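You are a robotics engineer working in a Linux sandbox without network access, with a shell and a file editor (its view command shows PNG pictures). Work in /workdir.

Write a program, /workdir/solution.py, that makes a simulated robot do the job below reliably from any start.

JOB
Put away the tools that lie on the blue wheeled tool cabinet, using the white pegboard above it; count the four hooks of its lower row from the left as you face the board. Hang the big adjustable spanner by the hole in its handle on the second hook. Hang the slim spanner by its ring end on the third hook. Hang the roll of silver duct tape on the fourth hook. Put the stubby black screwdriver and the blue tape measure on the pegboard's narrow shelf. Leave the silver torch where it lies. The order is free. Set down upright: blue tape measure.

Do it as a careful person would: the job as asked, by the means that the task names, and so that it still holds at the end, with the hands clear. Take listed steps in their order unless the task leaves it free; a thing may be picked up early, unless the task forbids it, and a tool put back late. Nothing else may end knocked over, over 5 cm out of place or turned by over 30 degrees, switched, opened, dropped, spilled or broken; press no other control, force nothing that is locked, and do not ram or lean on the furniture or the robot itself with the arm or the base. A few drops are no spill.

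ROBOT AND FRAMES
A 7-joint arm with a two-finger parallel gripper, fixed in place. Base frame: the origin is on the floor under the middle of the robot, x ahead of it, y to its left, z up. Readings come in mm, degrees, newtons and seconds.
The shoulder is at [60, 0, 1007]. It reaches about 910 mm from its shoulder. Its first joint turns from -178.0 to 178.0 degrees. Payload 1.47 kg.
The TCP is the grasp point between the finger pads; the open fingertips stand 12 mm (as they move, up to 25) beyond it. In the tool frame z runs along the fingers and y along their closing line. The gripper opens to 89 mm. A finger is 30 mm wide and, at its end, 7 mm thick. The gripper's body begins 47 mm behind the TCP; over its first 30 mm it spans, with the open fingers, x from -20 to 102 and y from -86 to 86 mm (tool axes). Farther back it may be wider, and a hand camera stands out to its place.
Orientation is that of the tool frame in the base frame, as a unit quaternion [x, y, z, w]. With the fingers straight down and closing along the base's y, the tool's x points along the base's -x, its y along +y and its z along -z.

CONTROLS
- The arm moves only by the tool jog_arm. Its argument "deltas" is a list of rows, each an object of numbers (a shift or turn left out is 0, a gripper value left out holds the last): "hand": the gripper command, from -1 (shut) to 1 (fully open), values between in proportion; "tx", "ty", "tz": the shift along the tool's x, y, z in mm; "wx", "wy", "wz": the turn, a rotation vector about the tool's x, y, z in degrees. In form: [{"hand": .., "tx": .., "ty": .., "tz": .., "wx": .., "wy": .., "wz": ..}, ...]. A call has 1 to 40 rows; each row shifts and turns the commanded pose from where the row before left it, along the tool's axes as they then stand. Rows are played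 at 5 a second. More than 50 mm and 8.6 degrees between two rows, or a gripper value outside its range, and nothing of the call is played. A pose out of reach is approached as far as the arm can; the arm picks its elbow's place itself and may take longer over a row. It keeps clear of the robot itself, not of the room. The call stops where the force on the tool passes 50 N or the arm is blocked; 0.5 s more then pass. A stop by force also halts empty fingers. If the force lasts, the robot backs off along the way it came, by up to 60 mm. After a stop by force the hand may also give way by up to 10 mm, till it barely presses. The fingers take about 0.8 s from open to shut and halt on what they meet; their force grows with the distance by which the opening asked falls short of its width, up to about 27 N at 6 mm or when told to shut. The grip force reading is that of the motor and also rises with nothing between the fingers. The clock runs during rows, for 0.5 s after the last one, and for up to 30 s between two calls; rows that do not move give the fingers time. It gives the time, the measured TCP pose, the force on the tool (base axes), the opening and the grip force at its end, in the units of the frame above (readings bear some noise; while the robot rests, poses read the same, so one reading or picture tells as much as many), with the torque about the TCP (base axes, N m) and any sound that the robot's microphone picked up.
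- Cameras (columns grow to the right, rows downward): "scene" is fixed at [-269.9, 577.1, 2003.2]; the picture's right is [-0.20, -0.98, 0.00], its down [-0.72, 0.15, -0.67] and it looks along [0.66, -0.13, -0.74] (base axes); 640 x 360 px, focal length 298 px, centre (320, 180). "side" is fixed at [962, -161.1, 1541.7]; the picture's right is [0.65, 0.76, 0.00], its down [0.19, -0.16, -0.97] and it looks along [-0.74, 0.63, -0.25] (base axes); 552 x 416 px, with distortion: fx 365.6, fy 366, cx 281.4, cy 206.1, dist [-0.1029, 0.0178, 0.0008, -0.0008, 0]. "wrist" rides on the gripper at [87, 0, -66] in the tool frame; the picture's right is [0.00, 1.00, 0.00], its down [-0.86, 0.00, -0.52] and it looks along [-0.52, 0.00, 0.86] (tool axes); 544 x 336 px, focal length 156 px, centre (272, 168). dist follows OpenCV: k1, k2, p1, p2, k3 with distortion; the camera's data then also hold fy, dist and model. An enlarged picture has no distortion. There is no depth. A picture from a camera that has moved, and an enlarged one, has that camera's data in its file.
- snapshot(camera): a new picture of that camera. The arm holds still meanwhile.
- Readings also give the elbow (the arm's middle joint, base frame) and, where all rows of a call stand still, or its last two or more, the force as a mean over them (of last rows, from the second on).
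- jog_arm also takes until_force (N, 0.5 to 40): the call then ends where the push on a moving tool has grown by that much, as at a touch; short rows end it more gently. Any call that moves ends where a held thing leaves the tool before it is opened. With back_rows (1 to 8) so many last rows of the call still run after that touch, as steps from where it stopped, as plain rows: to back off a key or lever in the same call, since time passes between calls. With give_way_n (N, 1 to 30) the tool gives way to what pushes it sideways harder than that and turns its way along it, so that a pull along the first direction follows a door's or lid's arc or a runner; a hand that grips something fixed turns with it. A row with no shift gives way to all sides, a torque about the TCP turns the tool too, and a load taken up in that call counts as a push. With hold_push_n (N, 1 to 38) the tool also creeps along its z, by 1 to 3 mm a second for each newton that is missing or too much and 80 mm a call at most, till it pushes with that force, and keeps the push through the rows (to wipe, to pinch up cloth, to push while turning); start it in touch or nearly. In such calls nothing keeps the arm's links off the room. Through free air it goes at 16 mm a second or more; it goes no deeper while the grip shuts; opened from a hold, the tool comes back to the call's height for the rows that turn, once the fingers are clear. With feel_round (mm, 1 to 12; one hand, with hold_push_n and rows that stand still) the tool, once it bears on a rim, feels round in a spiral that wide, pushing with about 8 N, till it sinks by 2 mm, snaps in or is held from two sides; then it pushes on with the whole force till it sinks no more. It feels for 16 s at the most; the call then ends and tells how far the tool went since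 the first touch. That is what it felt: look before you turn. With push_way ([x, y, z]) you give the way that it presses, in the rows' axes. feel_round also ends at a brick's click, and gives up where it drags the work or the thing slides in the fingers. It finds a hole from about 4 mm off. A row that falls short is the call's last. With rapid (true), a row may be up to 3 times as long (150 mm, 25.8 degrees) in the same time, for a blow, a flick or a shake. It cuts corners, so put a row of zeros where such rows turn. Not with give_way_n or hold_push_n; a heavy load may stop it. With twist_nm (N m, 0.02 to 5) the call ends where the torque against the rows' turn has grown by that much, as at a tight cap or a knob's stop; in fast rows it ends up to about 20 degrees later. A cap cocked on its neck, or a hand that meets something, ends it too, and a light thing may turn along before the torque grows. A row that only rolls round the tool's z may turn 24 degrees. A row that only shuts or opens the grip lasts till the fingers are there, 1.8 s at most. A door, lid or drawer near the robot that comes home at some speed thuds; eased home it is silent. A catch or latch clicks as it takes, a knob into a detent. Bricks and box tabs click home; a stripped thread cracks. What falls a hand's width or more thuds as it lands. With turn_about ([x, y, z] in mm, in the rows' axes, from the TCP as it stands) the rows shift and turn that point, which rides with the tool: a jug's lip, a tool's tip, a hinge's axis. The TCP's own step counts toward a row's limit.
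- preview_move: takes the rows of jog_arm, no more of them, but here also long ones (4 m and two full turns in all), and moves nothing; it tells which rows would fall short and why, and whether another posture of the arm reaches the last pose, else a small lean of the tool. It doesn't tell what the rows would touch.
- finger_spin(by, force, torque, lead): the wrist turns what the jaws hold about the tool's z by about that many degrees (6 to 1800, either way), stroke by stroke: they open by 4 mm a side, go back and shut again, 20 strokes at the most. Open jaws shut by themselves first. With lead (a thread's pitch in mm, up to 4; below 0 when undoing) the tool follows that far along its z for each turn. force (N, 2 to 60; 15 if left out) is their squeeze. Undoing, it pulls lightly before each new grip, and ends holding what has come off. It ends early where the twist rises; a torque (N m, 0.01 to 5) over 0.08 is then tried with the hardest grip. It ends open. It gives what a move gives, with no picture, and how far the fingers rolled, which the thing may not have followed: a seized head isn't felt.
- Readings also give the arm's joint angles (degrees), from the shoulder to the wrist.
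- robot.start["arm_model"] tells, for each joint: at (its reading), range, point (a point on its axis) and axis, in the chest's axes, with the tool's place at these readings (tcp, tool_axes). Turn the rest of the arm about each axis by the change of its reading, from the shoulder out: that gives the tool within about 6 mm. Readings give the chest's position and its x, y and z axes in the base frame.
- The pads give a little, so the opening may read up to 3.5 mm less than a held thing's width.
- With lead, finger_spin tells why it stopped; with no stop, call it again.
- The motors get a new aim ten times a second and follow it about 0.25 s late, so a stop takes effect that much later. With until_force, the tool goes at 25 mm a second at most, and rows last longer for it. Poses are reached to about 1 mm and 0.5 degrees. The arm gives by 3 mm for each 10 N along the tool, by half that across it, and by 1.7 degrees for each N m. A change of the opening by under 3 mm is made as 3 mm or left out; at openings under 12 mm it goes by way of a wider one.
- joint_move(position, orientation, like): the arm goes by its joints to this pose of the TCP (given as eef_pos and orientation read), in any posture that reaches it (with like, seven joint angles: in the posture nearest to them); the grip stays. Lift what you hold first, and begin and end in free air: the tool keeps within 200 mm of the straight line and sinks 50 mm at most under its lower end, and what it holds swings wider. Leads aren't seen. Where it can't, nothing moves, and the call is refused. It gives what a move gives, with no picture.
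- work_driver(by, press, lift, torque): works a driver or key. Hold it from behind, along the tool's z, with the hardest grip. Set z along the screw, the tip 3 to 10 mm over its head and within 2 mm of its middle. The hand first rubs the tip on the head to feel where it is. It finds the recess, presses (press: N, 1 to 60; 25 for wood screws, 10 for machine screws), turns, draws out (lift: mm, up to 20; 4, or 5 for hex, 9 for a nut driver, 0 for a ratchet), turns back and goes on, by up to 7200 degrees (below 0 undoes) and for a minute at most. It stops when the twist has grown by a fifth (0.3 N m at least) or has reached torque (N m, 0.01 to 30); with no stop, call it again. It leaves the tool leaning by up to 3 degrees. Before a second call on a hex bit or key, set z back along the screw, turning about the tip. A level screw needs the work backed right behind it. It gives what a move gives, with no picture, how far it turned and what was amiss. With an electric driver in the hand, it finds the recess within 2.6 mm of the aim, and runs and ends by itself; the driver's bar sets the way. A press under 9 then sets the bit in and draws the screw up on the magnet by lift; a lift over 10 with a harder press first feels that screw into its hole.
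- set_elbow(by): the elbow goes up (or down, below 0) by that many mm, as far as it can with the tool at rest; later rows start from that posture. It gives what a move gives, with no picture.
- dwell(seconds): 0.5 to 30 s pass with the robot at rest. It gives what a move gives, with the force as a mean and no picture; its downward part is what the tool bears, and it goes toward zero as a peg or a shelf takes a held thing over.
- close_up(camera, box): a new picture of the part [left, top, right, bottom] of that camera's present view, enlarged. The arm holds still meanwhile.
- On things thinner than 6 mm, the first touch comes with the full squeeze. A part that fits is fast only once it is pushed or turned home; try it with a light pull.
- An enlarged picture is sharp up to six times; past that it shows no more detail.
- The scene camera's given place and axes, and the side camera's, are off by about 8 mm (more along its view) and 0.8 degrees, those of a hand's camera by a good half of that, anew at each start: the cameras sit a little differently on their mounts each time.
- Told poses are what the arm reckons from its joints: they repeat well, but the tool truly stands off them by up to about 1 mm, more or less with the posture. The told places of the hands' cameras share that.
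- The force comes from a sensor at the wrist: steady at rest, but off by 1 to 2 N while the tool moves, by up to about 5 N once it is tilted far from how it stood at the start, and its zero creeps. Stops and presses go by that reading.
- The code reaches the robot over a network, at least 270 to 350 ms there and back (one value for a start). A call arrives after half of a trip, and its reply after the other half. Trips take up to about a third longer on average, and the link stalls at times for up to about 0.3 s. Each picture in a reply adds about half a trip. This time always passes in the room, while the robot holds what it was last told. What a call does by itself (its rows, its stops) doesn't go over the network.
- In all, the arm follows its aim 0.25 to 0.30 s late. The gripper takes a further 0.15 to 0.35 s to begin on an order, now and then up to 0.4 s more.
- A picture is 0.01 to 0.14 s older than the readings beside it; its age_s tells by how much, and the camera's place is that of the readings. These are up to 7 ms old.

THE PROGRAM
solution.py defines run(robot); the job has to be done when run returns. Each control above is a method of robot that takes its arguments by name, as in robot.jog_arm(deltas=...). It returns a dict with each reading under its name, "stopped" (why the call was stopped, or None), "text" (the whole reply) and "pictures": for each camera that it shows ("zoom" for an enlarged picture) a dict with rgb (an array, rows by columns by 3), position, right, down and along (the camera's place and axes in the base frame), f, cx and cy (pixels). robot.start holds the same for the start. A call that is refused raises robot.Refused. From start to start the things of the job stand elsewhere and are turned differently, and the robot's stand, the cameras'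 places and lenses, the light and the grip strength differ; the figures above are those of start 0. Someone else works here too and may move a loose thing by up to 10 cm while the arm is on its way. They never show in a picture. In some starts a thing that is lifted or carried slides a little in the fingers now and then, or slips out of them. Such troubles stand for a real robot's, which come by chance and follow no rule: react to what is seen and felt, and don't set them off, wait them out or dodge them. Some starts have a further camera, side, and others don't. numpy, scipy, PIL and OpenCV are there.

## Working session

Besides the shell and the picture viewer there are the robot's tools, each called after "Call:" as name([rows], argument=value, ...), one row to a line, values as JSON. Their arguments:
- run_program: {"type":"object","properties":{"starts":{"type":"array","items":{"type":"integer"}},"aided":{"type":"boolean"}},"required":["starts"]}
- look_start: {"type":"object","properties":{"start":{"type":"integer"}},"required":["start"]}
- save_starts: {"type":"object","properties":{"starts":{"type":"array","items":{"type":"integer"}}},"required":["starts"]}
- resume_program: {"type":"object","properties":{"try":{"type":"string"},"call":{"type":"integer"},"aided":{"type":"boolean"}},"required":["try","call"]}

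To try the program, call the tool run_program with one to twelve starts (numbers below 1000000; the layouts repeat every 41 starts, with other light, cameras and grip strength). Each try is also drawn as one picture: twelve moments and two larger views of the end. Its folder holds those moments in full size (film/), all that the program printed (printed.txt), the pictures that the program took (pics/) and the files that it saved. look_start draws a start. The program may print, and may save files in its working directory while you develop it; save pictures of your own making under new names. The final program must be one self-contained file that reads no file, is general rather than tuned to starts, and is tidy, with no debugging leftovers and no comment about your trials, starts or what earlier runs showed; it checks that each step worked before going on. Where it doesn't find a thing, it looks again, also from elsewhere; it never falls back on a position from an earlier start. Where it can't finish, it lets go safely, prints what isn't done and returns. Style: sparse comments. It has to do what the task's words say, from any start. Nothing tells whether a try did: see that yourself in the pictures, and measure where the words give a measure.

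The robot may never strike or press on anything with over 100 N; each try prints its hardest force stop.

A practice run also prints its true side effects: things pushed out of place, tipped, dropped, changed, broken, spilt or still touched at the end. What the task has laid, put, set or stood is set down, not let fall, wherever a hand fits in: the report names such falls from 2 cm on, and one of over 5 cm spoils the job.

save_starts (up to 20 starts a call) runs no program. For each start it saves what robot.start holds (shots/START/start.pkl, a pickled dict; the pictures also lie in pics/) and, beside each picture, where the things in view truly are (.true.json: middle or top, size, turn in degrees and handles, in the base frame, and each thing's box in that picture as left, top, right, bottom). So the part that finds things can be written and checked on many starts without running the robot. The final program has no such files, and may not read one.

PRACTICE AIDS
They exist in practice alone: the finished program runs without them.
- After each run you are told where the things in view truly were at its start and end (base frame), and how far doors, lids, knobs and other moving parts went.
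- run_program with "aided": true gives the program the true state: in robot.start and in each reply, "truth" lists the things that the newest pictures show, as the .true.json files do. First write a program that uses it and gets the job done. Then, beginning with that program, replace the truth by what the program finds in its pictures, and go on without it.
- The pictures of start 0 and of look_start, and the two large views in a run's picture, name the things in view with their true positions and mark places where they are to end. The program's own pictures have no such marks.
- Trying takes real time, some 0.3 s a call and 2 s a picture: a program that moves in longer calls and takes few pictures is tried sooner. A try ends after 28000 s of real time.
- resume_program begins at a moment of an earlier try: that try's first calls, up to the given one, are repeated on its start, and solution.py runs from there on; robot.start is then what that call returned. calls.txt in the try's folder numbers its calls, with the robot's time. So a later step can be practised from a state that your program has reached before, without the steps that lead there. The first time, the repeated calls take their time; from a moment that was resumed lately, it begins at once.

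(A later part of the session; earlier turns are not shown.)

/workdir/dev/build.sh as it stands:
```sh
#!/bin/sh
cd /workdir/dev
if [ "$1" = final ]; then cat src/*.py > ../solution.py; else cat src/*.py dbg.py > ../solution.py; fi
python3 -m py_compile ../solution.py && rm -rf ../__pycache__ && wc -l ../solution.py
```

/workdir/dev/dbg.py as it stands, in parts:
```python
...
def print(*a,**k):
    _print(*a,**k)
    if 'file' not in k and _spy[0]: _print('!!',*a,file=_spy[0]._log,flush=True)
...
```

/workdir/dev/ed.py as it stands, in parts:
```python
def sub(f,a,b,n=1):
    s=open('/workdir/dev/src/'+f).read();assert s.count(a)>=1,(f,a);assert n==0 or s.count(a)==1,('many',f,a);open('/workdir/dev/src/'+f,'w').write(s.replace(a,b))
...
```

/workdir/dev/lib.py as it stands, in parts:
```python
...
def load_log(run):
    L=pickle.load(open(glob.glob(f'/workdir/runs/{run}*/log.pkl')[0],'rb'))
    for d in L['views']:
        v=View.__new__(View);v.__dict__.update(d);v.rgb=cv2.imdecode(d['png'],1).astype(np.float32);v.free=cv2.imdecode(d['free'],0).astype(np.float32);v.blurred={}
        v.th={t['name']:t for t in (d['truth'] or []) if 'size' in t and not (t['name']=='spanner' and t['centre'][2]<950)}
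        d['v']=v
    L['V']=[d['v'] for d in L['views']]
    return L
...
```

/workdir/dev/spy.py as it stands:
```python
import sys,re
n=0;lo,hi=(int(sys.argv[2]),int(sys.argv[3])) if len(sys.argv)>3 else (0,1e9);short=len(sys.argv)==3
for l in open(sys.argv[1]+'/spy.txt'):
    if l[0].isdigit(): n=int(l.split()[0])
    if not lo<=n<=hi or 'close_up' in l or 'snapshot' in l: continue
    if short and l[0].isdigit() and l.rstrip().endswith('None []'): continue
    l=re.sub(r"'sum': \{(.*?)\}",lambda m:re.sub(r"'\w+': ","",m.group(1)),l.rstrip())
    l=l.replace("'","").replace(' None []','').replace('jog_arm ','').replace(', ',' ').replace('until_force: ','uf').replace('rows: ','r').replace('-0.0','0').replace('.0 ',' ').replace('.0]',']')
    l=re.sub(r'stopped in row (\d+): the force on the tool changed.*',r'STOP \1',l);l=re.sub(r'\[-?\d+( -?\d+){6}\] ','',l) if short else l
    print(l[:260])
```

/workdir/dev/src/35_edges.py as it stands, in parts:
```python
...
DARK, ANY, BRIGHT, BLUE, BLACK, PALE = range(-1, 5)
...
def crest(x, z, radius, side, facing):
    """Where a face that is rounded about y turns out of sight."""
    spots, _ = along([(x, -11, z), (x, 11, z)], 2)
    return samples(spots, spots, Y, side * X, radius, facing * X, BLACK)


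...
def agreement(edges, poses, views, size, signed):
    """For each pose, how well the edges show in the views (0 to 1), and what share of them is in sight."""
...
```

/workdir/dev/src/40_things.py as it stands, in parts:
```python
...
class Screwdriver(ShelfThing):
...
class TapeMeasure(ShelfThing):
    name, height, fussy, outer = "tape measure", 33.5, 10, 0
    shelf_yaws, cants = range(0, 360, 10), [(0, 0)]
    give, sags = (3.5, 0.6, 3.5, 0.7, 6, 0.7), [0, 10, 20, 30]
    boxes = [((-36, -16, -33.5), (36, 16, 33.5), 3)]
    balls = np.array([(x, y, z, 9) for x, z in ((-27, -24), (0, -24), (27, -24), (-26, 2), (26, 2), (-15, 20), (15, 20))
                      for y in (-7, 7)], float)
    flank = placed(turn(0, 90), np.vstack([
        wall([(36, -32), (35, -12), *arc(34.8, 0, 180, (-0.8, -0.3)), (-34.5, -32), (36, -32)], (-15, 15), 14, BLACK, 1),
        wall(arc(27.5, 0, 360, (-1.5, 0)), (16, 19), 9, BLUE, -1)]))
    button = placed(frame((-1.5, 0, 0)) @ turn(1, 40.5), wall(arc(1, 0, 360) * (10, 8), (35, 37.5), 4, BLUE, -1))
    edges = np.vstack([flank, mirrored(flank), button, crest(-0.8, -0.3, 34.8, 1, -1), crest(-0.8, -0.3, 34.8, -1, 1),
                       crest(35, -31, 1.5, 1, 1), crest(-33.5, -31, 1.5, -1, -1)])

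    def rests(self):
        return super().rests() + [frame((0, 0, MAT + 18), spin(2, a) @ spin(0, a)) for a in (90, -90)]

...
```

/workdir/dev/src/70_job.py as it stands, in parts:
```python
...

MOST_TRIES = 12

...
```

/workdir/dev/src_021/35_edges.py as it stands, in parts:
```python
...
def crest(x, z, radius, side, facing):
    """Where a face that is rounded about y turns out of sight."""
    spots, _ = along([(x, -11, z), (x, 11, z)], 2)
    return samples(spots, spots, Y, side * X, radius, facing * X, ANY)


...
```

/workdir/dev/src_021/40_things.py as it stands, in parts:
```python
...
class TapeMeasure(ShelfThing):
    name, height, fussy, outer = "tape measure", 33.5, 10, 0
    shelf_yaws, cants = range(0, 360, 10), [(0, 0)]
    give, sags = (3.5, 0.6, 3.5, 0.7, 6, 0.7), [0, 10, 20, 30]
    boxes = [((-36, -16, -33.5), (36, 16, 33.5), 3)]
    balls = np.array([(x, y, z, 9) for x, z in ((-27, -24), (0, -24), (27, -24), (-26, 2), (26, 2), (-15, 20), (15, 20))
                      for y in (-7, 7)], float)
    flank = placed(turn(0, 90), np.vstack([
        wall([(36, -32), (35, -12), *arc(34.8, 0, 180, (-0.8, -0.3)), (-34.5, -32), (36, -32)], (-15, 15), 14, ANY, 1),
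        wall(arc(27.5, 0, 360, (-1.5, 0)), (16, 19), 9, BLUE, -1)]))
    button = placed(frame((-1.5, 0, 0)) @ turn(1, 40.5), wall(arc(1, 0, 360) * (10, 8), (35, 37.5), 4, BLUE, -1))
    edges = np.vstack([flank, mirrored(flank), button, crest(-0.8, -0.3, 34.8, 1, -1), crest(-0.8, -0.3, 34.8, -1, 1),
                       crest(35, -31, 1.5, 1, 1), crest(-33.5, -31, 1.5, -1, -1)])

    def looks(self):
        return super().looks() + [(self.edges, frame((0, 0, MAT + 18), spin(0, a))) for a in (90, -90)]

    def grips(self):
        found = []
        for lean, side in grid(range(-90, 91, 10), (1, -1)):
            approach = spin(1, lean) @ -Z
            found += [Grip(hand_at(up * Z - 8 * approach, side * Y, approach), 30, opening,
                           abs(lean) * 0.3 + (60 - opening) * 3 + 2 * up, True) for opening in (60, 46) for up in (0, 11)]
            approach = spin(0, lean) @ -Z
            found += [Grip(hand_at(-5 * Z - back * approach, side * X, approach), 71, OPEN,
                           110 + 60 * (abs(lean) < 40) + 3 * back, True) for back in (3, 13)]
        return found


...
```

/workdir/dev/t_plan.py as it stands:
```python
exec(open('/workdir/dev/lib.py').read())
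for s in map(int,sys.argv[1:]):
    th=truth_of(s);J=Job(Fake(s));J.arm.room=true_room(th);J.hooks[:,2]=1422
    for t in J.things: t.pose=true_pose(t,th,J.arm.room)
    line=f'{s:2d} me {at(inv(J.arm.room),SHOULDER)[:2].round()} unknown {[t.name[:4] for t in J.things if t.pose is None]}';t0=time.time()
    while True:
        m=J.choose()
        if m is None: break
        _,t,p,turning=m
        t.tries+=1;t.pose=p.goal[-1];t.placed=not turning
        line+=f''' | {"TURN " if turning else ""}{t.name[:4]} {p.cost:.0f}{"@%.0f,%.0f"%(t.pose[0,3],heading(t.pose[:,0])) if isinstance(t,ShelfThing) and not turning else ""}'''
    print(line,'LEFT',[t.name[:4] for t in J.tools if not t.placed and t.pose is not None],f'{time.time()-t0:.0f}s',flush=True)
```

Call:
resume_program(try="021_start21", call=26, aided=true)

```text
start 21: the program ran to its end; ended at 1057 s after 343 calls; force stops 0; side effects: none; picture: runs/022_start21/film.png
truly, at the start (base frame, mm): stubby screwdriver middle [261.0, -327.0, 976.0], turned 166.0 degrees; pegboard shelf top [691.0, -337.0, 1228.0], turned -135.0 degrees; tape measure middle [780.0, -205.0, 993.0], turned 157.0 degrees; adjustable spanner middle [489.0, -206.0, 968.0], turned -81.0 degrees; bottom second pegboard hook top [771.0, -256.0, 1423.0], turned -135.0 degrees; spanner middle [580.0, -98.0, 964.0], turned 135.0 degrees; bottom third pegboard hook top [609.0, -417.0, 1423.0], turned -135.0 degrees; duct tape middle [679.0, 59.0, 984.0], turned 142.0 degrees; bottom right pegboard hook top [425.0, -592.0, 1423.0], turned -135.0 degrees; top tool cabinet drawer middle [509.0, -155.0, 872.0], slid to 0.0 (shut 0.0, open 375.0)
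truly, at the end (base frame, mm): stubby screwdriver middle [689.0, -335.0, 1244.0], turned -168.0 degrees; pegboard shelf top [691.0, -337.0, 1228.0], turned -135.0 degrees; tape measure middle [548.0, -485.0, 1261.0], turned 125.0 degrees; adjustable spanner middle [747.0, -230.0, 1330.0], turned 135.0 degrees; bottom second pegboard hook top [771.0, -256.0, 1423.0], turned -135.0 degrees; spanner middle [605.0, -414.0, 1341.0], turned 161.0 degrees; bottom third pegboard hook top [609.0, -417.0, 1423.0], turned -135.0 degrees; duct tape middle [428.0, -597.0, 1387.0], turned 46.0 degrees; bottom right pegboard hook top [425.0, -592.0, 1423.0], turned -135.0 degrees; wire brush middle [573.0, -489.0, 1497.0], turned -45.0 degrees; masking tape middle [699.0, -364.0, 1589.0], turned 34.0 degrees; torch middle [489.0, -459.0, 982.0], turned -45.0 degrees
truly, parts that move: top tool cabinet drawer slides from 0 (shut) to 375 (open) mm: 0 at the start, 0 to 0 on the way, 0 at the end; second tool cabinet drawer slides from 0 (shut) to 375 (open) mm: 0 at the start, 0 to 0 on the way, 0 at the end; third tool cabinet drawer slides from 0 (shut) to 375 (open) mm: 0 at the start, 0 to 0 on the way, 0 at the end; fourth tool cabinet drawer slides from 0 (shut) to 375 (open) mm: 0 at the start, 0 to 0 on the way, 0 at the end
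tape measure: it slipped out of the fingers
tape measure: it slipped out of the fingers
adjustable spanner: it is not between the fingers
adjustable spanner: it slipped out of the fingers
adjustable spanner: it slipped out of the fingers
tape measure: it slipped out of the fingers
tape measure: it slipped out of the fingers
tape measure: it slipped out of the fingers
tape measure: it slipped out of the fingers
All five tools are put away.
```

```bash
cd /workdir/dev; python3 spy.py ../runs/022_start21 s | grep -E "^(!!|# (move|search))|body|joint_move" | cut -c1-150
```

```text
# move screwdriver 303  grip z [-0.77 0 -0.64] w 35 62 goal [-20 -37 1244] 2s
2 travel<pick {r4 -106.5 -60 11.2 7.3 -10.2 5.3} -> 77.9 [319 -353.2 1091.1] F [-1.3 0 -0.7] w 62 None ["out of reach approached as far as the arm can
3 travel<pick {r3 -34 -23.1 -12.3 -2.1 -1.9 -1.1} -> 80.3 [338.2 -361.3 1083.1] F [-1.5 -0.2 0.2] w 62 None ["out of reach approached as far as the ar
# move tape measure 247  grip z [-0.94 0 -0.34] w 30 60 goal [-205 -47 1262] 1s
!! tape measure: it slipped out of the fingers
# search tape measure 0.73 [-240.4 -106.9 993.5] -45 [0 0 1]
# move tape measure 214  grip z [-0.94 0 -0.34] w 30 60 goal [-205 -47 1262] 1s
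!! tape measure: it slipped out of the fingers
# search tape measure 0.61 [-291.7 -202.1 978] -46 [0 1 0]
# move duct tape 115  grip z [0 0 -1] w 22 48 goal [368 -56 1387] 5s
# move adjustable spanner 226  grip z [-0.5 0 -0.87] w 22 44 goal [-114 -65 1420] 7s
!! adjustable spanner: it is not between the fingers
# search adjustable spanner 0.85 [66.7 -396.4 964.5] 51 [0 0 1]
# search tape measure 0.54 [-292.1 -202.7 978] -43 [0 1 0]
# move adjustable spanner 133  grip z [-0.5 0 -0.87] w 22 44 goal [-114 -65 1420] 6s
!! adjustable spanner: it slipped out of the fingers
# search adjustable spanner 0.84 [50.8 -337.4 964.5] 30 [0 0 1]
# search tape measure 0.54 [-292.2 -202.8 978] -44 [0 1 0]
# move adjustable spanner 126  grip z [-0.5 0 -0.87] w 22 44 goal [-114 -65 1420] 8s
!! adjustable spanner: it slipped out of the fingers
# search adjustable spanner 0.83 [52.3 -337.9 964.5] 30 [0 0 1]
# search tape measure 0.54 [-292 -202.9 978] -43 [0 1 0]
# move adjustable spanner 226  grip z [-0.5 0 -0.87] w 22 44 goal [-114 -65 1420] 8s
# move slim spanner 78  grip z [-0.34 0 -0.94] w 13 35 goal [114 -54 1420] 6s
# move tape measure 2080 turning grip z [-0.34 -0.94 0] w 68 88.9 goal [0 -239 978] 5s
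# move tape measure 480 turning grip z [0 -0.77 -0.64] w 71 88.9 goal [0 -279 994] 21s
!! tape measure: it slipped out of the fingers
# search tape measure 0.59 [14.7 -121.6 978] -62 [0 -1 0]
# move tape measure 2080 turning grip z [-0.64 0.77 0] w 68 88.9 goal [-1 -240 978] 11s
!! tape measure: it slipped out of the fingers
# search tape measure 0.62 [-24.6 -240.1 978] -100 [0 -1 0]
# move tape measure 442 turning grip z [0 0.64 -0.77] w 71 88.9 goal [0 -240 994] 12s
# move tape measure 429 turning grip z [0 0.71 -0.71] w 71 88.9 goal [0 -240 994] 18s
!! tape measure: it slipped out of the fingers
# search tape measure 0.65 [19 -237.9 978] -147 [0 -1 0]
# move tape measure 447 turning grip z [0 0.71 -0.71] w 71 88.9 goal [0 -240 994] 17s
!! tape measure: it slipped out of the fingers
# search tape measure 0.67 [26.6 -171.1 993.5] -90 [0 0 1]
# move tape measure 276  grip z [-0.94 0 -0.34] w 30 60 goal [205 -47 1262] 2s
!! All five tools are put away.
```

```bash
cd /workdir/dev; python3 spy.py ../runs/022_start21 0 400 | awk '/move tape measure 2080 turning grip z \[-0.34/{f=1} f' | grep -vE "mat_views|travel<reach|survey" | sed -E 's/\[-?[0-9]+( -?[0-9]+){6}\] //; s/\{r([0-9]+)[^}]*\}/r\1/' | cut -c1-140 | head -120
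```

```text
# move tape measure 2080 turning grip z [-0.34 -0.94 0] w 68 88.9 goal [0 -239 978] 5s
206 set_width<pick r1 -> 624.2 [112.6 -149.5 1316.9] F [-2.9 0.4 -0.8] w 88.7
207 travel<pick r12 -> 628.5 [-225.2 -162.3 1157] F [-1.2 -0.2 -0.2] w 88.7
208 travel<pick r8 -> 631.2 [-272.8 -220.3 1073.8] F [0 -0.7 0.5] w 88.7
# fit 118 tape measure on_mat<sight<confirm view 66 score 0.54 sight 0.99 [-1 0 -1.1 0 -5.2 0]
211 pick<put_away {uf6 r9 -5.2 -1.6 81 -1.9 0 4.7} -> 637.3 [-289.2 -205.1 996.8] F [-0.6 0.1 0.7] w 88.7
# fit 119 tape measure refit<pick<put_away view 68 score 0.44 sight 0.73 [0.1 0 0.3 0 0.1 0]
# fit 120 tape measure refit<pick<put_away view 68 score 0.44 sight 0.73 [0.1 0 0.3 0 0.5 0]
213 set_width<pick r1 -> 640.7 [-289 -205.3 996.5] F [-0.2 -0.3 1.1] w 67.3
214 pick<put_away r9 -> 643.4 [-274.1 -221.8 1078.6] F [-0.1 -0.3 -2.3] w 67.3
215 travel<present r12 -> 647.9 [-18.2 -227.5 1085.2] F [-0.1 -0.2 -1.6] w 67.3
216 travel<present r1 -> 649.2 [2.8 -236.5 1081.9] F [0.1 -0.4 -1.4] w 67.3
# fit 121 tape measure refit<check_hold<present view 69 score 0.45 sight 0.99 [0.1 -0.5 0.1 0 0 0]
# fit 122 tape measure refit<check_hold<present view 69 score 0.55 sight 0.99 [1.5 -3.3 1.1 0.3 0.3 0.6]
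# fit 123 tape measure refit<check_hold<present view 69 score 0.56 sight 0.99 [1.8 5.8 1.1 0.2 0.3 -0.1]
# fit 124 tape measure refit<check_hold<present view 69 score 0.48 sight 0.99 [5.5 11.8 0.8 -0.3 0.6 6.1]
# fit 125 tape measure refit<check_hold<present view 69 score 0.18 sight 0.99 [3.9 -1.2 0 -0.1 0.3 9.3]
218 feel<carry_in {uf5 r5 -19.3 -0.9 51.6 -0.1 -0.1 0.3} -> 654.5 [4.8 -237.1 1026.6] F [-0.2 -0.1 -1.7] w 67.3
219 feel<carry_in {uf4 r5 -5.7 0.5 19 -0.3 0.4 0.2} -> 656.5 [3.9 -237 1007] F [0.6 0.1 -1.8] w 67.3
220 feel<lower {uf3 r27 -8.8 0 24.5 0 0 0} -> 660.4 [3.4 -237.7 996.5] F [0.1 -0.4 -1.4] w 67.3 STOP 15
221 set_width<let_go r1 -> 662 [3.2 -237.5 996.7] F [0 -0.4 -0.1] w 80.9
222 back_out<let_go {uf20 r16 5.3 0 -79.8 0 0 0.0} -> 666.1 [25.2 -228.7 1072.8] F [0 -0.4 0.6] w 80.9
# move tape measure 480 turning grip z [0 -0.77 -0.64] w 71 88.9 goal [0 -279 994] 21s
223 set_width<pick r1 -> 688.1 [25 -228.9 1072.8] F [0 -0.5 0.6] w 88.7
224 travel<pick r12 -> 691.5 [59.1 -251 1097.6] F [-0.4 -0.4 0.7] w 88.7
225 travel<pick r3 -> 693 [14.1 -273.7 1073.8] F [-0.6 -0.2 -0.2] w 88.7
# fit 126 tape measure on_mat<sight<confirm view 70 score 0.54 sight 0.99 [1 0 3.3 0 -2.9 0]
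227 pick<put_away {uf6 r10 26.8 1.7 91.4 2 -0.1 2.3} -> 698.9 [-0.3 -239.2 986.8] F [-1 0 -0.1] w 88.7
# fit 127 tape measure refit<pick<put_away view 71 score 0.45 sight 0.81 [0.3 0 0.3 0 0 0]
# fit 128 tape measure refit<pick<put_away view 71 score 0.52 sight 0.77 [-0.3 0 6.3 0 -1.8 0]
229 set_width<pick r1 -> 702.3 [-0.2 -238.8 987.5] F [-0.8 -0.3 1.8] w 71.9
230 pick<put_away r9 -> 705 [13.6 -278 1068.7] F [-0.5 -0.1 -2.4] w 71.9
231 travel<present r12 -> 709.4 [87.7 -221.4 1143] F [-0.4 -0.1 -2.4] w 71.9
232 travel<present r12 -> 712.9 [32.3 -253.5 1092.4] F [0.3 -0.6 0.6] w 0 stopped in row 12: the held thing left the tool; the commanded pos
!! tape measure: it slipped out of the fingers
233 set_width<recover r1 -> 715 [32.3 -253.5 1092.4] F [0.3 -0.5 0.4] w 88.7
# search tape measure 0.59 [14.7 -121.6 978] -62 [0 -1 0]
# move tape measure 2080 turning grip z [-0.64 0.77 0] w 68 88.9 goal [-1 -240 978] 11s
242 set_width<pick r1 -> 755.8 [-99.4 -357.6 1270.6] F [-0.5 -0.4 0.3] w 88.7
243 travel<pick r9 -> 759.3 [35.4 -161 1075.6] F [-0.6 -0.4 0.2] w 88.7
# fit 140 tape measure on_mat<sight<confirm view 78 score 0.57 sight 0.99 [-0.5 0 -0.3 0 2.6 0]
# fit 141 torch on_mat<sight<confirm_neighbours view 79 score 0.73 sight 0.49 [-2.1 2 0 0 0 -1.9]
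246 pick<put_away {uf6 r10 -24.1 -2.3 95.2 -1.3 -0.2 1.9} -> 766.6 [15.1 -123 986.7] F [-0.9 -0.2 0.2] w 88.7
# fit 142 tape measure refit<pick<put_away view 80 score 0.50 sight 0.57 [0.1 0 0.5 0 0.1 0]
# fit 143 tape measure refit<pick<put_away view 80 score 0.50 sight 0.57 [0.1 0 0.6 0 0.1 0]
248 set_width<pick r1 -> 769.9 [15.5 -122.9 986.8] F [-0.7 -0.1 0.2] w 67.3
249 pick<put_away r9 -> 772.6 [34.1 -160.4 1068] F [-0.4 0 -2.6] w 67.3
250 travel<present r12 -> 776.8 [8.7 -229.3 1123.1] F [-0.4 0.4 0.8] w 16.4 stopped in row 12: the held thing left the tool; the commanded p
!! tape measure: it slipped out of the fingers
251 set_width<recover r1 -> 779 [8.4 -229.3 1123] F [-0.4 0.4 0.5] w 88.7
# search tape measure 0.62 [-24.6 -240.1 978] -100 [0 -1 0]
# move tape measure 442 turning grip z [0 0.64 -0.77] w 71 88.9 goal [0 -240 994] 12s
260 set_width<pick r1 -> 818.4 [-153 -388.6 1265.7] F [-0.4 0.1 0.2] w 88.7
261 travel<pick r12 -> 821.9 [-17.4 -274 1082.2] F [0.3 -0.4 0.4] w 88.7
262 travel<pick r2 -> 823.3 [21.4 -248.8 1072.1] F [-0.5 -0.4 0.4] w 88.7
# fit 155 tape measure on_mat<sight<confirm view 87 score 0.50 sight 0.99 [-0.9 0 0 0 0.6 0]
264 pick<put_away {uf6 r10 -38.7 0.6 97.3 -0.6 -0.1 0.4} -> 829.6 [-27.5 -238.2 980.4] F [0 -0.7 0.5] w 88.7
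# fit 156 tape measure refit<pick<put_away view 88 score 0.28 sight 0.49 [0.2 0 -0.2 0 0.1 0]
# fit 157 tape measure refit<pick<put_away view 88 score 0.40 sight 0.48 [-1.5 0 2.1 0 -0.5 0]
266 set_width<pick r1 -> 833.3 [-27.4 -237.9 982.8] F [0.6 -0.8 2.7] w 71.9
267 pick<put_away r10 -> 836.2 [21.3 -248.1 1062.7] F [-0.2 -0.2 -2.2] w 71.9
268 travel<present r12 -> 840.7 [7.8 -243.3 1123.2] F [0 0.1 -1.9] w 71.9
269 travel<present r7 -> 843 [-2.3 -241.7 1075.6] F [-0.7 0.3 -2.3] w 71.9
# fit 158 tape measure refit<check_hold<present view 89 score 0.33 sight 0.74 [-0.3 0.3 0.2 0 0.4 0]
# fit 159 tape measure refit<check_hold<present view 89 score 0.59 sight 0.84 [0.9 6.3 -6.2 -18.2 0 -0.6]
# fit 160 tape measure refit<check_hold<present view 89 score 0.60 sight 0.85 [0.1 7.7 3.9 -16.6 0.5 -0.3]
# fit 161 tape measure refit<check_hold<present view 89 score 0.56 sight 0.83 [0.2 5.4 14.3 -16.6 0.5 0.7]
# fit 162 tape measure refit<check_hold<present view 89 score 0.22 sight 0.99 [0.3 5.8 4.6 -0.9 -0.5 0.3]
271 travel<present r12 -> 849.7 [21.4 -228.1 1124.8] F [-0.2 0.5 -2.5] w 71.9
272 travel<present r11 -> 852.8 [0.3 -240.9 1073.1] F [-0.7 0.3 -2.3] w 71.9
# fit 163 tape measure refit<check_hold<present view 90 score 0.58 sight 0.87 [-0.6 -0.3 -0.5 -0.3 0.1 0.2]
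# fit 164 tape measure refit<check_hold<present view 90 score 0.65 sight 0.85 [-0.4 -1.2 -0.6 -2.1 -0.4 -0.2]
# fit 165 tape measure refit<check_hold<present view 90 score 0.64 sight 0.84 [-0.5 -11.1 -0.5 -2.8 0 0.1]
# fit 166 tape measure refit<check_hold<present view 90 score 0.56 sight 0.84 [-0.4 -18.7 2.5 8.7 -0.3 0.2]
# fit 167 tape measure refit<check_hold<present view 90 score 0.22 sight 0.99 [0.6 5.1 1.1 -3.7 0 -0.1]
274 feel<carry_in {uf5 r5 -29.6 -0.6 45.7 0.3 0.1 0.2} -> 857.8 [0 -240.2 1018.2] F [-0.1 0 -2.1] w 71.9
275 feel<carry_in {uf4 r5 -11.1 -0.2 16.1 -0.1 0 -0.1} -> 859.7 [-0.2 -240.4 999] F [-0.1 -0.2 -2.7] w 71.9
276 feel<lower {uf3 r27 -14.3 -0.1 21.7 0 0 0} -> 862.8 [0.3 -240.2 992.5] F [-0.1 -0.1 -1.1] w 71.9 STOP 11
277 set_width<let_go r1 -> 864.4 [0.2 -239.9 992.7] F [-0.2 -0.2 -0.2] w 85.6
278 back_out<let_go {uf20 r18 14.9 0 -87.7 0 0 0.0} -> 868.9 [14.3 -274.5 1073.7] F [-0.1 0.1 0.2] w 85.6
# move tape measure 429 turning grip z [0 0.71 -0.71] w 71 88.9 goal [0 -240 994] 18s
279 set_width<pick r1 -> 888.3 [14.3 -274.5 1073.4] F [0 0 0.2] w 88.7
280 travel<pick r2 -> 889.7 [17.1 -279.8 1073.4] F [-0.2 -0.1 0] w 88.7
# fit 168 tape measure on_mat<sight<confirm view 91 score 0.52 sight 0.99 [-0.3 0 2.7 0 0.1 0]
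# fit 169 torch on_mat<sight<confirm_neighbours view 92 score 0.77 sight 0.99 [-0.2 1.3 0 0 0 -1.7]
283 pick<put_away {uf6 r10 -35.2 0.2 96.7 0.4 -0.3 -0.2} -> 896.5 [0.3 -238.9 980.7] F [-0.5 0.1 0] w 88.7
# fit 170 tape measure refit<pick<put_away view 93 score 0.32 sight 0.46 [-0.7 0 0.3 0 -0.2 0]
# fit 171 tape measure refit<pick<put_away view 93 score 0.43 sight 0.44 [-0.6 0 2.8 0 0 0]
285 set_width<pick r1 -> 900 [0.2 -239 983.1] F [-1 -0.1 2.4] w 71.9
286 pick<put_away r10 -> 902.9 [17.8 -281 1063.2] F [-0.4 0.4 -2.5] w 71.9
287 travel<present r12 -> 906.2 [-8.6 -242.5 1104.5] F [-0.1 -0.4 -0.4] w 20.1 stopped in row 6: the held thing left the tool; the commanded
!! tape measure: it slipped out of the fingers
288 set_width<recover r1 -> 908.3 [-8.7 -242.3 1104.3] F [-0.4 0.1 0.2] w 88.7
# search tape measure 0.65 [19 -237.9 978] -147 [0 -1 0]
# move tape measure 447 turning grip z [0 0.71 -0.71] w 71 88.9 goal [0 -240 994] 17s
297 set_width<pick r1 -> 948.2 [99 -357.1 1269.7] F [-0.6 0.6 -0.3] w 88.7
298 travel<pick r6 -> 950.5 [42.5 -274.4 1072.7] F [0 -0.3 0.1] w 88.7
# fit 183 tape measure on_mat<sight<confirm view 100 score 0.52 sight 0.99 [-0.8 0 -0.2 0 -0.1 0]
300 pick<put_away {uf6 r10 -32.6 0.6 98.3 0.3 -0.1 0.2} -> 956.6 [18.3 -235.2 981.1] F [-0.4 -0.1 0] w 88.7
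# fit 184 tape measure refit<pick<put_away view 101 score 0.34 sight 0.48 [-0.6 0 0.3 0 -0.4 0]
# fit 185 tape measure refit<pick<put_away view 101 score 0.45 sight 0.45 [-0.1 0 2.8 0 1 0]
302 set_width<pick r1 -> 960 [17.4 -233.9 983.4] F [0.3 -1.7 3.7] w 71.9
303 pick<put_away r10 -> 963 [43.7 -273.4 1063] F [-0.1 -0.3 -2.3] w 71.9
304 travel<present r12 -> 967.1 [128 -207.8 1120.7] F [-0.5 0.2 -2.5] w 71.9
305 travel<present r11 -> 970.3 [17.6 -231.5 1080.2] F [-0.8 0.9 0.1] w 0 stopped in row 10: the held thing left the tool; the commanded pos
!! tape measure: it slipped out of the fingers
306 set_width<recover r1 -> 972.4 [18 -231.4 1080.1] F [-0.7 0.9 0.2] w 88.7
# search tape measure 0.67 [26.6 -171.1 993.5] -90 [0 0 1]
# move tape measure 276  grip z [-0.94 0 -0.34] w 30 60 goal [205 -47 1262] 2s
315 set_width<pick r1 -> 996.3 [-152.4 -389 1266.2] F [0 0.2 0] w 60.1
316 travel<pick r10 -> 999.5 [27 -239 1067.7] F [-1.2 0.5 -0.2] w 60.1
# fit 191 tape measure on_mat<sight<confirm view 108 score 0.63 sight 0.99 [0.4 -0.1 0 0 0 2.3]
# fit 192 torch on_mat<sight<confirm_neighbours view 109 score 0.75 sight 0.99 [-2.1 2.5 0 0 0 -2.6]
319 pick<put_away {uf6 r9 -46.6 1.7 80.8 2.2 -0.4 -0.6} -> 1006 [25.8 -179.5 996.6] F [-1.3 0 -0.5] w 60.1
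# fit 193 tape measure refit<pick<put_away view 110 score 0.51 sight 0.76 [-0.7 -0.5 0 0 0 -0.3]
# fit 194 tape measure refit<pick<put_away view 110 score 0.51 sight 0.76 [-1.2 -0.4 0 0 0 0.2]
321 set_width<pick r1 -> 1009.8 [25.7 -179.6 996.7] F [-1.4 0.2 -0.6] w 31.9
322 pick<put_away r10 -> 1012.8 [28.4 -240.5 1078.5] F [-1.1 0.5 -3.1] w 31.9
323 travel<present r12 -> 1017.5 [172.2 -153.2 1301.4] F [-1.4 0.7 -3] w 31.9
324 travel<present r2 -> 1018.8 [202.4 -145.1 1319.5] F [-1.7 0.7 -3.3] w 31.9
```

```bash
cd /workdir/dev; cat > /tmp/e10.py <<'E'
exec(open('/workdir/dev/ed.py').read())
sub('35_edges.py','radius, facing * X, BLACK)','radius, facing * X, ANY)')
sub('40_things.py','(-15, 15), 14, BLACK, 1)','(-15, 15), 14, ANY, 1)')
sub('70_job.py','MOST_TRIES = 12','MOST_TRIES = 20')
E
python3 /tmp/e10.py; cat > /tmp/v.py <<'E'
exec(open('/workdir/dev/lib.py').read())
R={}
for run in sorted(sum([glob.glob(f'/workdir/runs/{r}*') for r in '019,020,021'.split(',')],[])):
    L=load_log(os.path.basename(run))
    for f in L['fits']:
        if f['where'][0]=='screwdriver':
            w=[k for k in('search','survey','confirm_neighbours','confirm','check_hold','inspect','is_in_place','pick') if k in f['where'][1].split('<')][0]
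            if w=='search' and f['score']<0.62: continue
            R.setdefault(w,[]).append((f['score'],agreement(Screwdriver.edges,f['pose'][None],[L['V'][i] for i in f['views']],1.2,f['signed'])[0][0]))
for w,r in R.items():
    r=np.array(r);r=r[np.argsort(r[:,1])];print(w,len(r),'median',np.median(r,0),'lowest',r[:7].round(2).tolist())
E
python3 /tmp/v.py;  python3 spy.py ../runs/022_start21 1 7 | cut -c1-220
```

```text
search 39 median [0.74 0.72] lowest [[0.65, 0.1], [0.76, 0.12], [0.63, 0.14], [0.73, 0.16], [0.68, 0.42], [0.63, 0.44], [0.64, 0.64]]
confirm 42 median [0.75 0.75] lowest [[0.36, 0.13], [0.26, 0.15], [0.33, 0.28], [0.61, 0.62], [0.63, 0.63], [0.64, 0.64], [0.67, 0.66]]
pick 78 median [0.63 0.63] lowest [[0.41, 0.41], [0.44, 0.44], [0.47, 0.47], [0.47, 0.47], [0.5, 0.5], [0.52, 0.52], [0.52, 0.52]]
survey 30 median [0.83 0.1 ] lowest [[0.87, 0.04], [0.86, 0.04], [0.81, 0.04], [0.89, 0.05], [0.8, 0.05], [0.85, 0.05], [0.8, 0.06]]
check_hold 70 median [0.7  0.68] lowest [[0.3, 0.27], [0.43, 0.37], [0.45, 0.46], [0.5, 0.49], [0.52, 0.51], [0.53, 0.52], [0.54, 0.52]]
is_in_place 27 median [0.76 0.73] lowest [[0.73, 0.67], [0.7, 0.68], [0.73, 0.69], [0.74, 0.71], [0.76, 0.71], [0.74, 0.71], [0.84, 0.72]]
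inspect 38 median [0.65 0.62] lowest [[0.39, 0.19], [0.4, 0.19], [0.4, 0.21], [0.6, 0.49], [0.6, 0.51], [0.62, 0.51], [0.58, 0.54]]
confirm_neighbours 1 median [0.66 0.3 ] lowest [[0.66, 0.3]]
1 set_width<pick {r1 0.4} -> 75 [335.1 -320.5 1162.5] [-38 -44 -29 143 32 32 -72] F [-0.6 0.2 -0.2] w 62.0
2 travel<pick {r4 -106.5 -60 11.2 7.3 -10.2 5.3} -> 77.9 [319 -353.2 1091.1] [-42 -44 -31 147 30 44 -69] F [-1.3 0 -0.7] w 62 None ["out of reach approached as far as the arm can: row 4 (row 4: the arm would meet the rob
3 travel<pick {r3 -34 -23.1 -12.3 -2.1 -1.9 -1.1} -> 80.3 [338.2 -361.3 1083.1] [-46 -43 -30 146 26 44 -68] F [-1.5 -0.2 0.2] w 62 None ["out of reach approached as far as the arm can: row 2 (row 2: the arm would meet th
4 repose<travel {r3 44.9 -0.6 -39.8 0 0 0.0} -> 81.9 [338.2 -361.8 1143.1] [-48 -42 -26 138 25 53 -63] F [-1.1 0 -0.3] w 62.0
5 repose<travel joint_move {position: [230 -316.1 1132.6] like: [-100.3 -45.1 8 141.5 56 75.2 -86.3]} -> 84.1 [309.9 -389.5 1132.2] [-95 -45 5 142 54 72 -85] F [-0.7 -0.3 -0.1] w 62.0
6 travel<pick {r2 -45.8 0.1 38.2 -0.1 0 0.0} -> 85.4 [310.2 -389.8 1072.8] [-94 -44 6 150 57 67 -92] F [-1 -0.3 -0.1] w 62.0
# fit 0 screwdriver on_mat<sight<confirm view 0 score 0.77 sight 0.99 [1.5 0.8 0 0 0 2.8]
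```

```bash
cd /workdir/dev; export OMP_NUM_THREADS=1 OPENBLAS_NUM_THREADS=1; (python3 t_plan.py $(seq 0 2 39) > /tmp/pa.txt 2>&1 & python3 t_plan.py $(seq 1 2 39) > /tmp/pb.txt 2>&1; wait); sort -n /tmp/pa.txt /tmp/pb.txt | sed -E 's/me \[[^]]*\] unknown \[\] //' | cut -c1-190
```

```text
 0 me [ 192. -783.] unknown ['torc'] | scre 322@-12,-53 | tape 331@205,-90 | duct 168 | adju 226 | TURN slim 193 | slim 189 LEFT [] 29s
 1 me [ 192. -834.] unknown ['torc'] | scre 432@23,-53 | TURN tape 320 | tape 339@205,-90 | duct 242 | adju 157 | TURN slim 215 | slim 139 LEFT [] 19s
 2 me [  92. -733.] unknown ['torc'] | scre 223@-20,-32 | TURN tape 215 | tape 316@-205,-50 | duct 177 | adju 166 | slim 246 LEFT [] 19s
 3 me [ -92. -733.] unknown ['torc'] | scre 248@-225,-32 | TURN tape 240 | tape 193@-35,-90 | TURN duct 241 | duct 189 | adju 157 | slim 133 LEFT [] 47s
 4 me [ 107. -733.] unknown ['torc'] | scre 284@-20,-32 | TURN tape 172 | tape 307@-205,-80 | duct 137 | adju 73 | slim 88 LEFT [] 24s
 5 me [ -92. -733.] unknown ['torc'] | scre 267@-225,-32 | TURN tape 373 | tape 190@-35,-90 | duct 189 | adju 95 | TURN slim 145 | slim 130 LEFT [] 31s
 6 me [  50. -816.] unknown ['torc'] | scre 399@12,127 | tape 330@-205,120 | duct 170 | adju 136 | TURN slim 168 | slim 172 LEFT [] 32s
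 7 | scre 274@-20,-32 | tape 264@-205,120 | duct 101 | adju 178 | slim 116 LEFT [] 11s
 8 me [ 142. -783.] unknown ['torc'] | scre 318@-16,-42 | tape 254@-205,-50 | TURN duct 331 | duct 130 | TURN adju 160 | adju 145 | slim 132 LEFT [] 38s
 9 | scre 277@-20,-32 | tape 183@-205,-50 | duct 231 | adju 137 | slim 118 LEFT [] 6s
10 | scre 352@12,127 | TURN tape 402 | tape 293@-205,-60 | duct 144 | adju 138 | slim 135 LEFT [] 26s
11 me [   7. -733.] unknown ['torc'] | scre 245@-12,53 | TURN tape 210 | tape 215@-205,-60 | duct 108 | adju 38 | slim 147 LEFT [] 24s
12 me [  50. -816.] unknown ['torc'] | scre 421@12,127 | tape 243@-205,-70 | duct 175 | adju 136 | slim 173 LEFT [] 16s
13 me [ 293. -733.] unknown ['torc'] | scre 395@-20,-32 | tape 366@205,100 | duct 186 | adju 292 | slim 164 LEFT [] 28s
14 me [ 150. -816.] unknown ['torc'] | TURN scre 167 | scre 357@12,127 | tape 435@205,90 | duct 180 | adju 134 | slim 157 LEFT [] 20s
15 me [ 150. -766.] unknown ['torc'] | scre 303@-16,-42 | tape 237@-205,130 | duct 162 | adju 89 | slim 137 LEFT [] 12s
16 me [ -42. -783.] unknown ['torc'] | scre 352@-23,127 | tape 173@-205,120 | duct 217 | adju 105 | slim 168 LEFT [] 23s
17 me [ 142. -783.] unknown ['torc'] | scre 302@12,127 | tape 284@-205,130 | duct 163 | adju 153 | slim 129 LEFT [] 15s
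18 me [ 208. -733.] unknown ['torc'] | scre 235@-20,-32 | tape 271@-205,-50 | TURN duct 308 | duct 122 | adju 104 | slim 87 LEFT [] 16s
19 me [ 107. -783.] unknown ['torc'] | scre 346@12,127 | tape 209@-205,-60 | duct 158 | adju 113 | slim 97 LEFT [] 14s
20 me [  42. -783.] unknown ['torc'] | scre 275@12,127 | tape 233@-205,110 | TURN duct 295 | duct 112 | adju 196 | slim 159 LEFT [] 28s
21 me [ 208. -733.] unknown ['torc'] | scre 304@-20,-32 | tape 254@-205,-50 | duct 121 | adju 220 | slim 81 LEFT [] 8s
22 me [  -7. -733.] unknown ['torc'] | scre 234@23,53 | tape 161@-205,-90 | duct 99 | adju 83 | slim 173 LEFT [] 15s
23 me [ 142. -783.] unknown ['torc'] | scre 302@-16,-42 | TURN tape 256 | tape 300@-205,-70 | duct 195 | adju 157 | slim 144 LEFT [] 19s
24 me [ 142. -783.] unknown ['torc'] | scre 285@12,127 | tape 299@-205,-70 | adju 161 | slim 132 | TURN duct 346 | duct 143 LEFT [] 55s
25 me [  50. -816.] unknown ['torc'] | TURN scre 244 | scre 417@12,127 | tape 247@-205,-80 | duct 288 | adju 121 | slim 271 LEFT [] 12s
26 me [ 150. -816.] unknown ['torc'] | scre 333@12,127 | TURN tape 182 | tape 293@205,-90 | duct 290 | adju 155 | TURN slim 215 | slim 158 LEFT [] 53s
27 | scre 225@-20,-32 | TURN tape 282 | tape 348@-205,-50 | duct 86 | adju 156 | slim 253 LEFT [] 31s
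28 me [ 243. -783.] unknown ['torc'] | scre 329@-12,-53 | tape 326@205,-90 | duct 217 | adju 270 | slim 166 LEFT [] 14s
29 me [ 150. -816.] unknown ['torc'] | scre 356@35,-90 | TURN tape 208 | tape 377@-35,-80 | duct 119 | adju 151 | slim 156 LEFT [] 36s
30 me [  42. -783.] unknown ['torc'] | scre 443@12,127 | tape 180@-205,-90 | duct 113 | adju 206 | slim 179 LEFT [] 20s
31 me [ 208. -733.] unknown ['torc'] | scre 270@12,127 | tape 254@-205,-50 | duct 242 | adju 103 | slim 89 LEFT [] 7s
32 me [ 208. -733.] unknown ['torc'] | scre 266@-20,-32 | tape 202@-205,130 | duct 117 | adju 112 | slim 189 LEFT [] 10s
33 me [  92. -733.] unknown ['torc'] | scre 294@-20,-32 | tape 211@-205,120 | duct 120 | adju 148 | slim 286 LEFT [] 20s
34 me [   7. -733.] unknown ['torc'] | scre 255@-23,127 | TURN tape 251 | tape 233@-205,-70 | duct 183 | adju 93 | slim 144 LEFT [] 15s
35 me [ 100. -716.] unknown ['torc'] | scre 208@12,127 | TURN tape 203 | tape 281@-205,-60 | duct 187 | adju 129 | slim 123 LEFT [] 18s
36 me [ 142. -783.] unknown ['torc'] | scre 342@-16,-42 | tape 280@-205,120 | duct 219 | adju 181 | slim 129 LEFT [] 13s
37 me [ 107. -733.] unknown ['torc'] | scre 230@-20,-32 | tape 183@-205,-50 | duct 103 | adju 57 | slim 115 LEFT [] 11s
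38 me [  92. -733.] unknown ['torc'] | scre 263@-20,-32 | tape 232@-205,-50 | duct 271 | adju 169 | slim 221 LEFT [] 14s
39 me [  92. -733.] unknown ['torc'] | scre 307@-20,-32 | tape 151@-205,130 | duct 104 | adju 152 | slim 181 LEFT [] 21s
```

```bash
cd /workdir/dev; ./build.sh; rm -rf src_023; cp -r src src_023
```

```text
1817 ../solution.py
```

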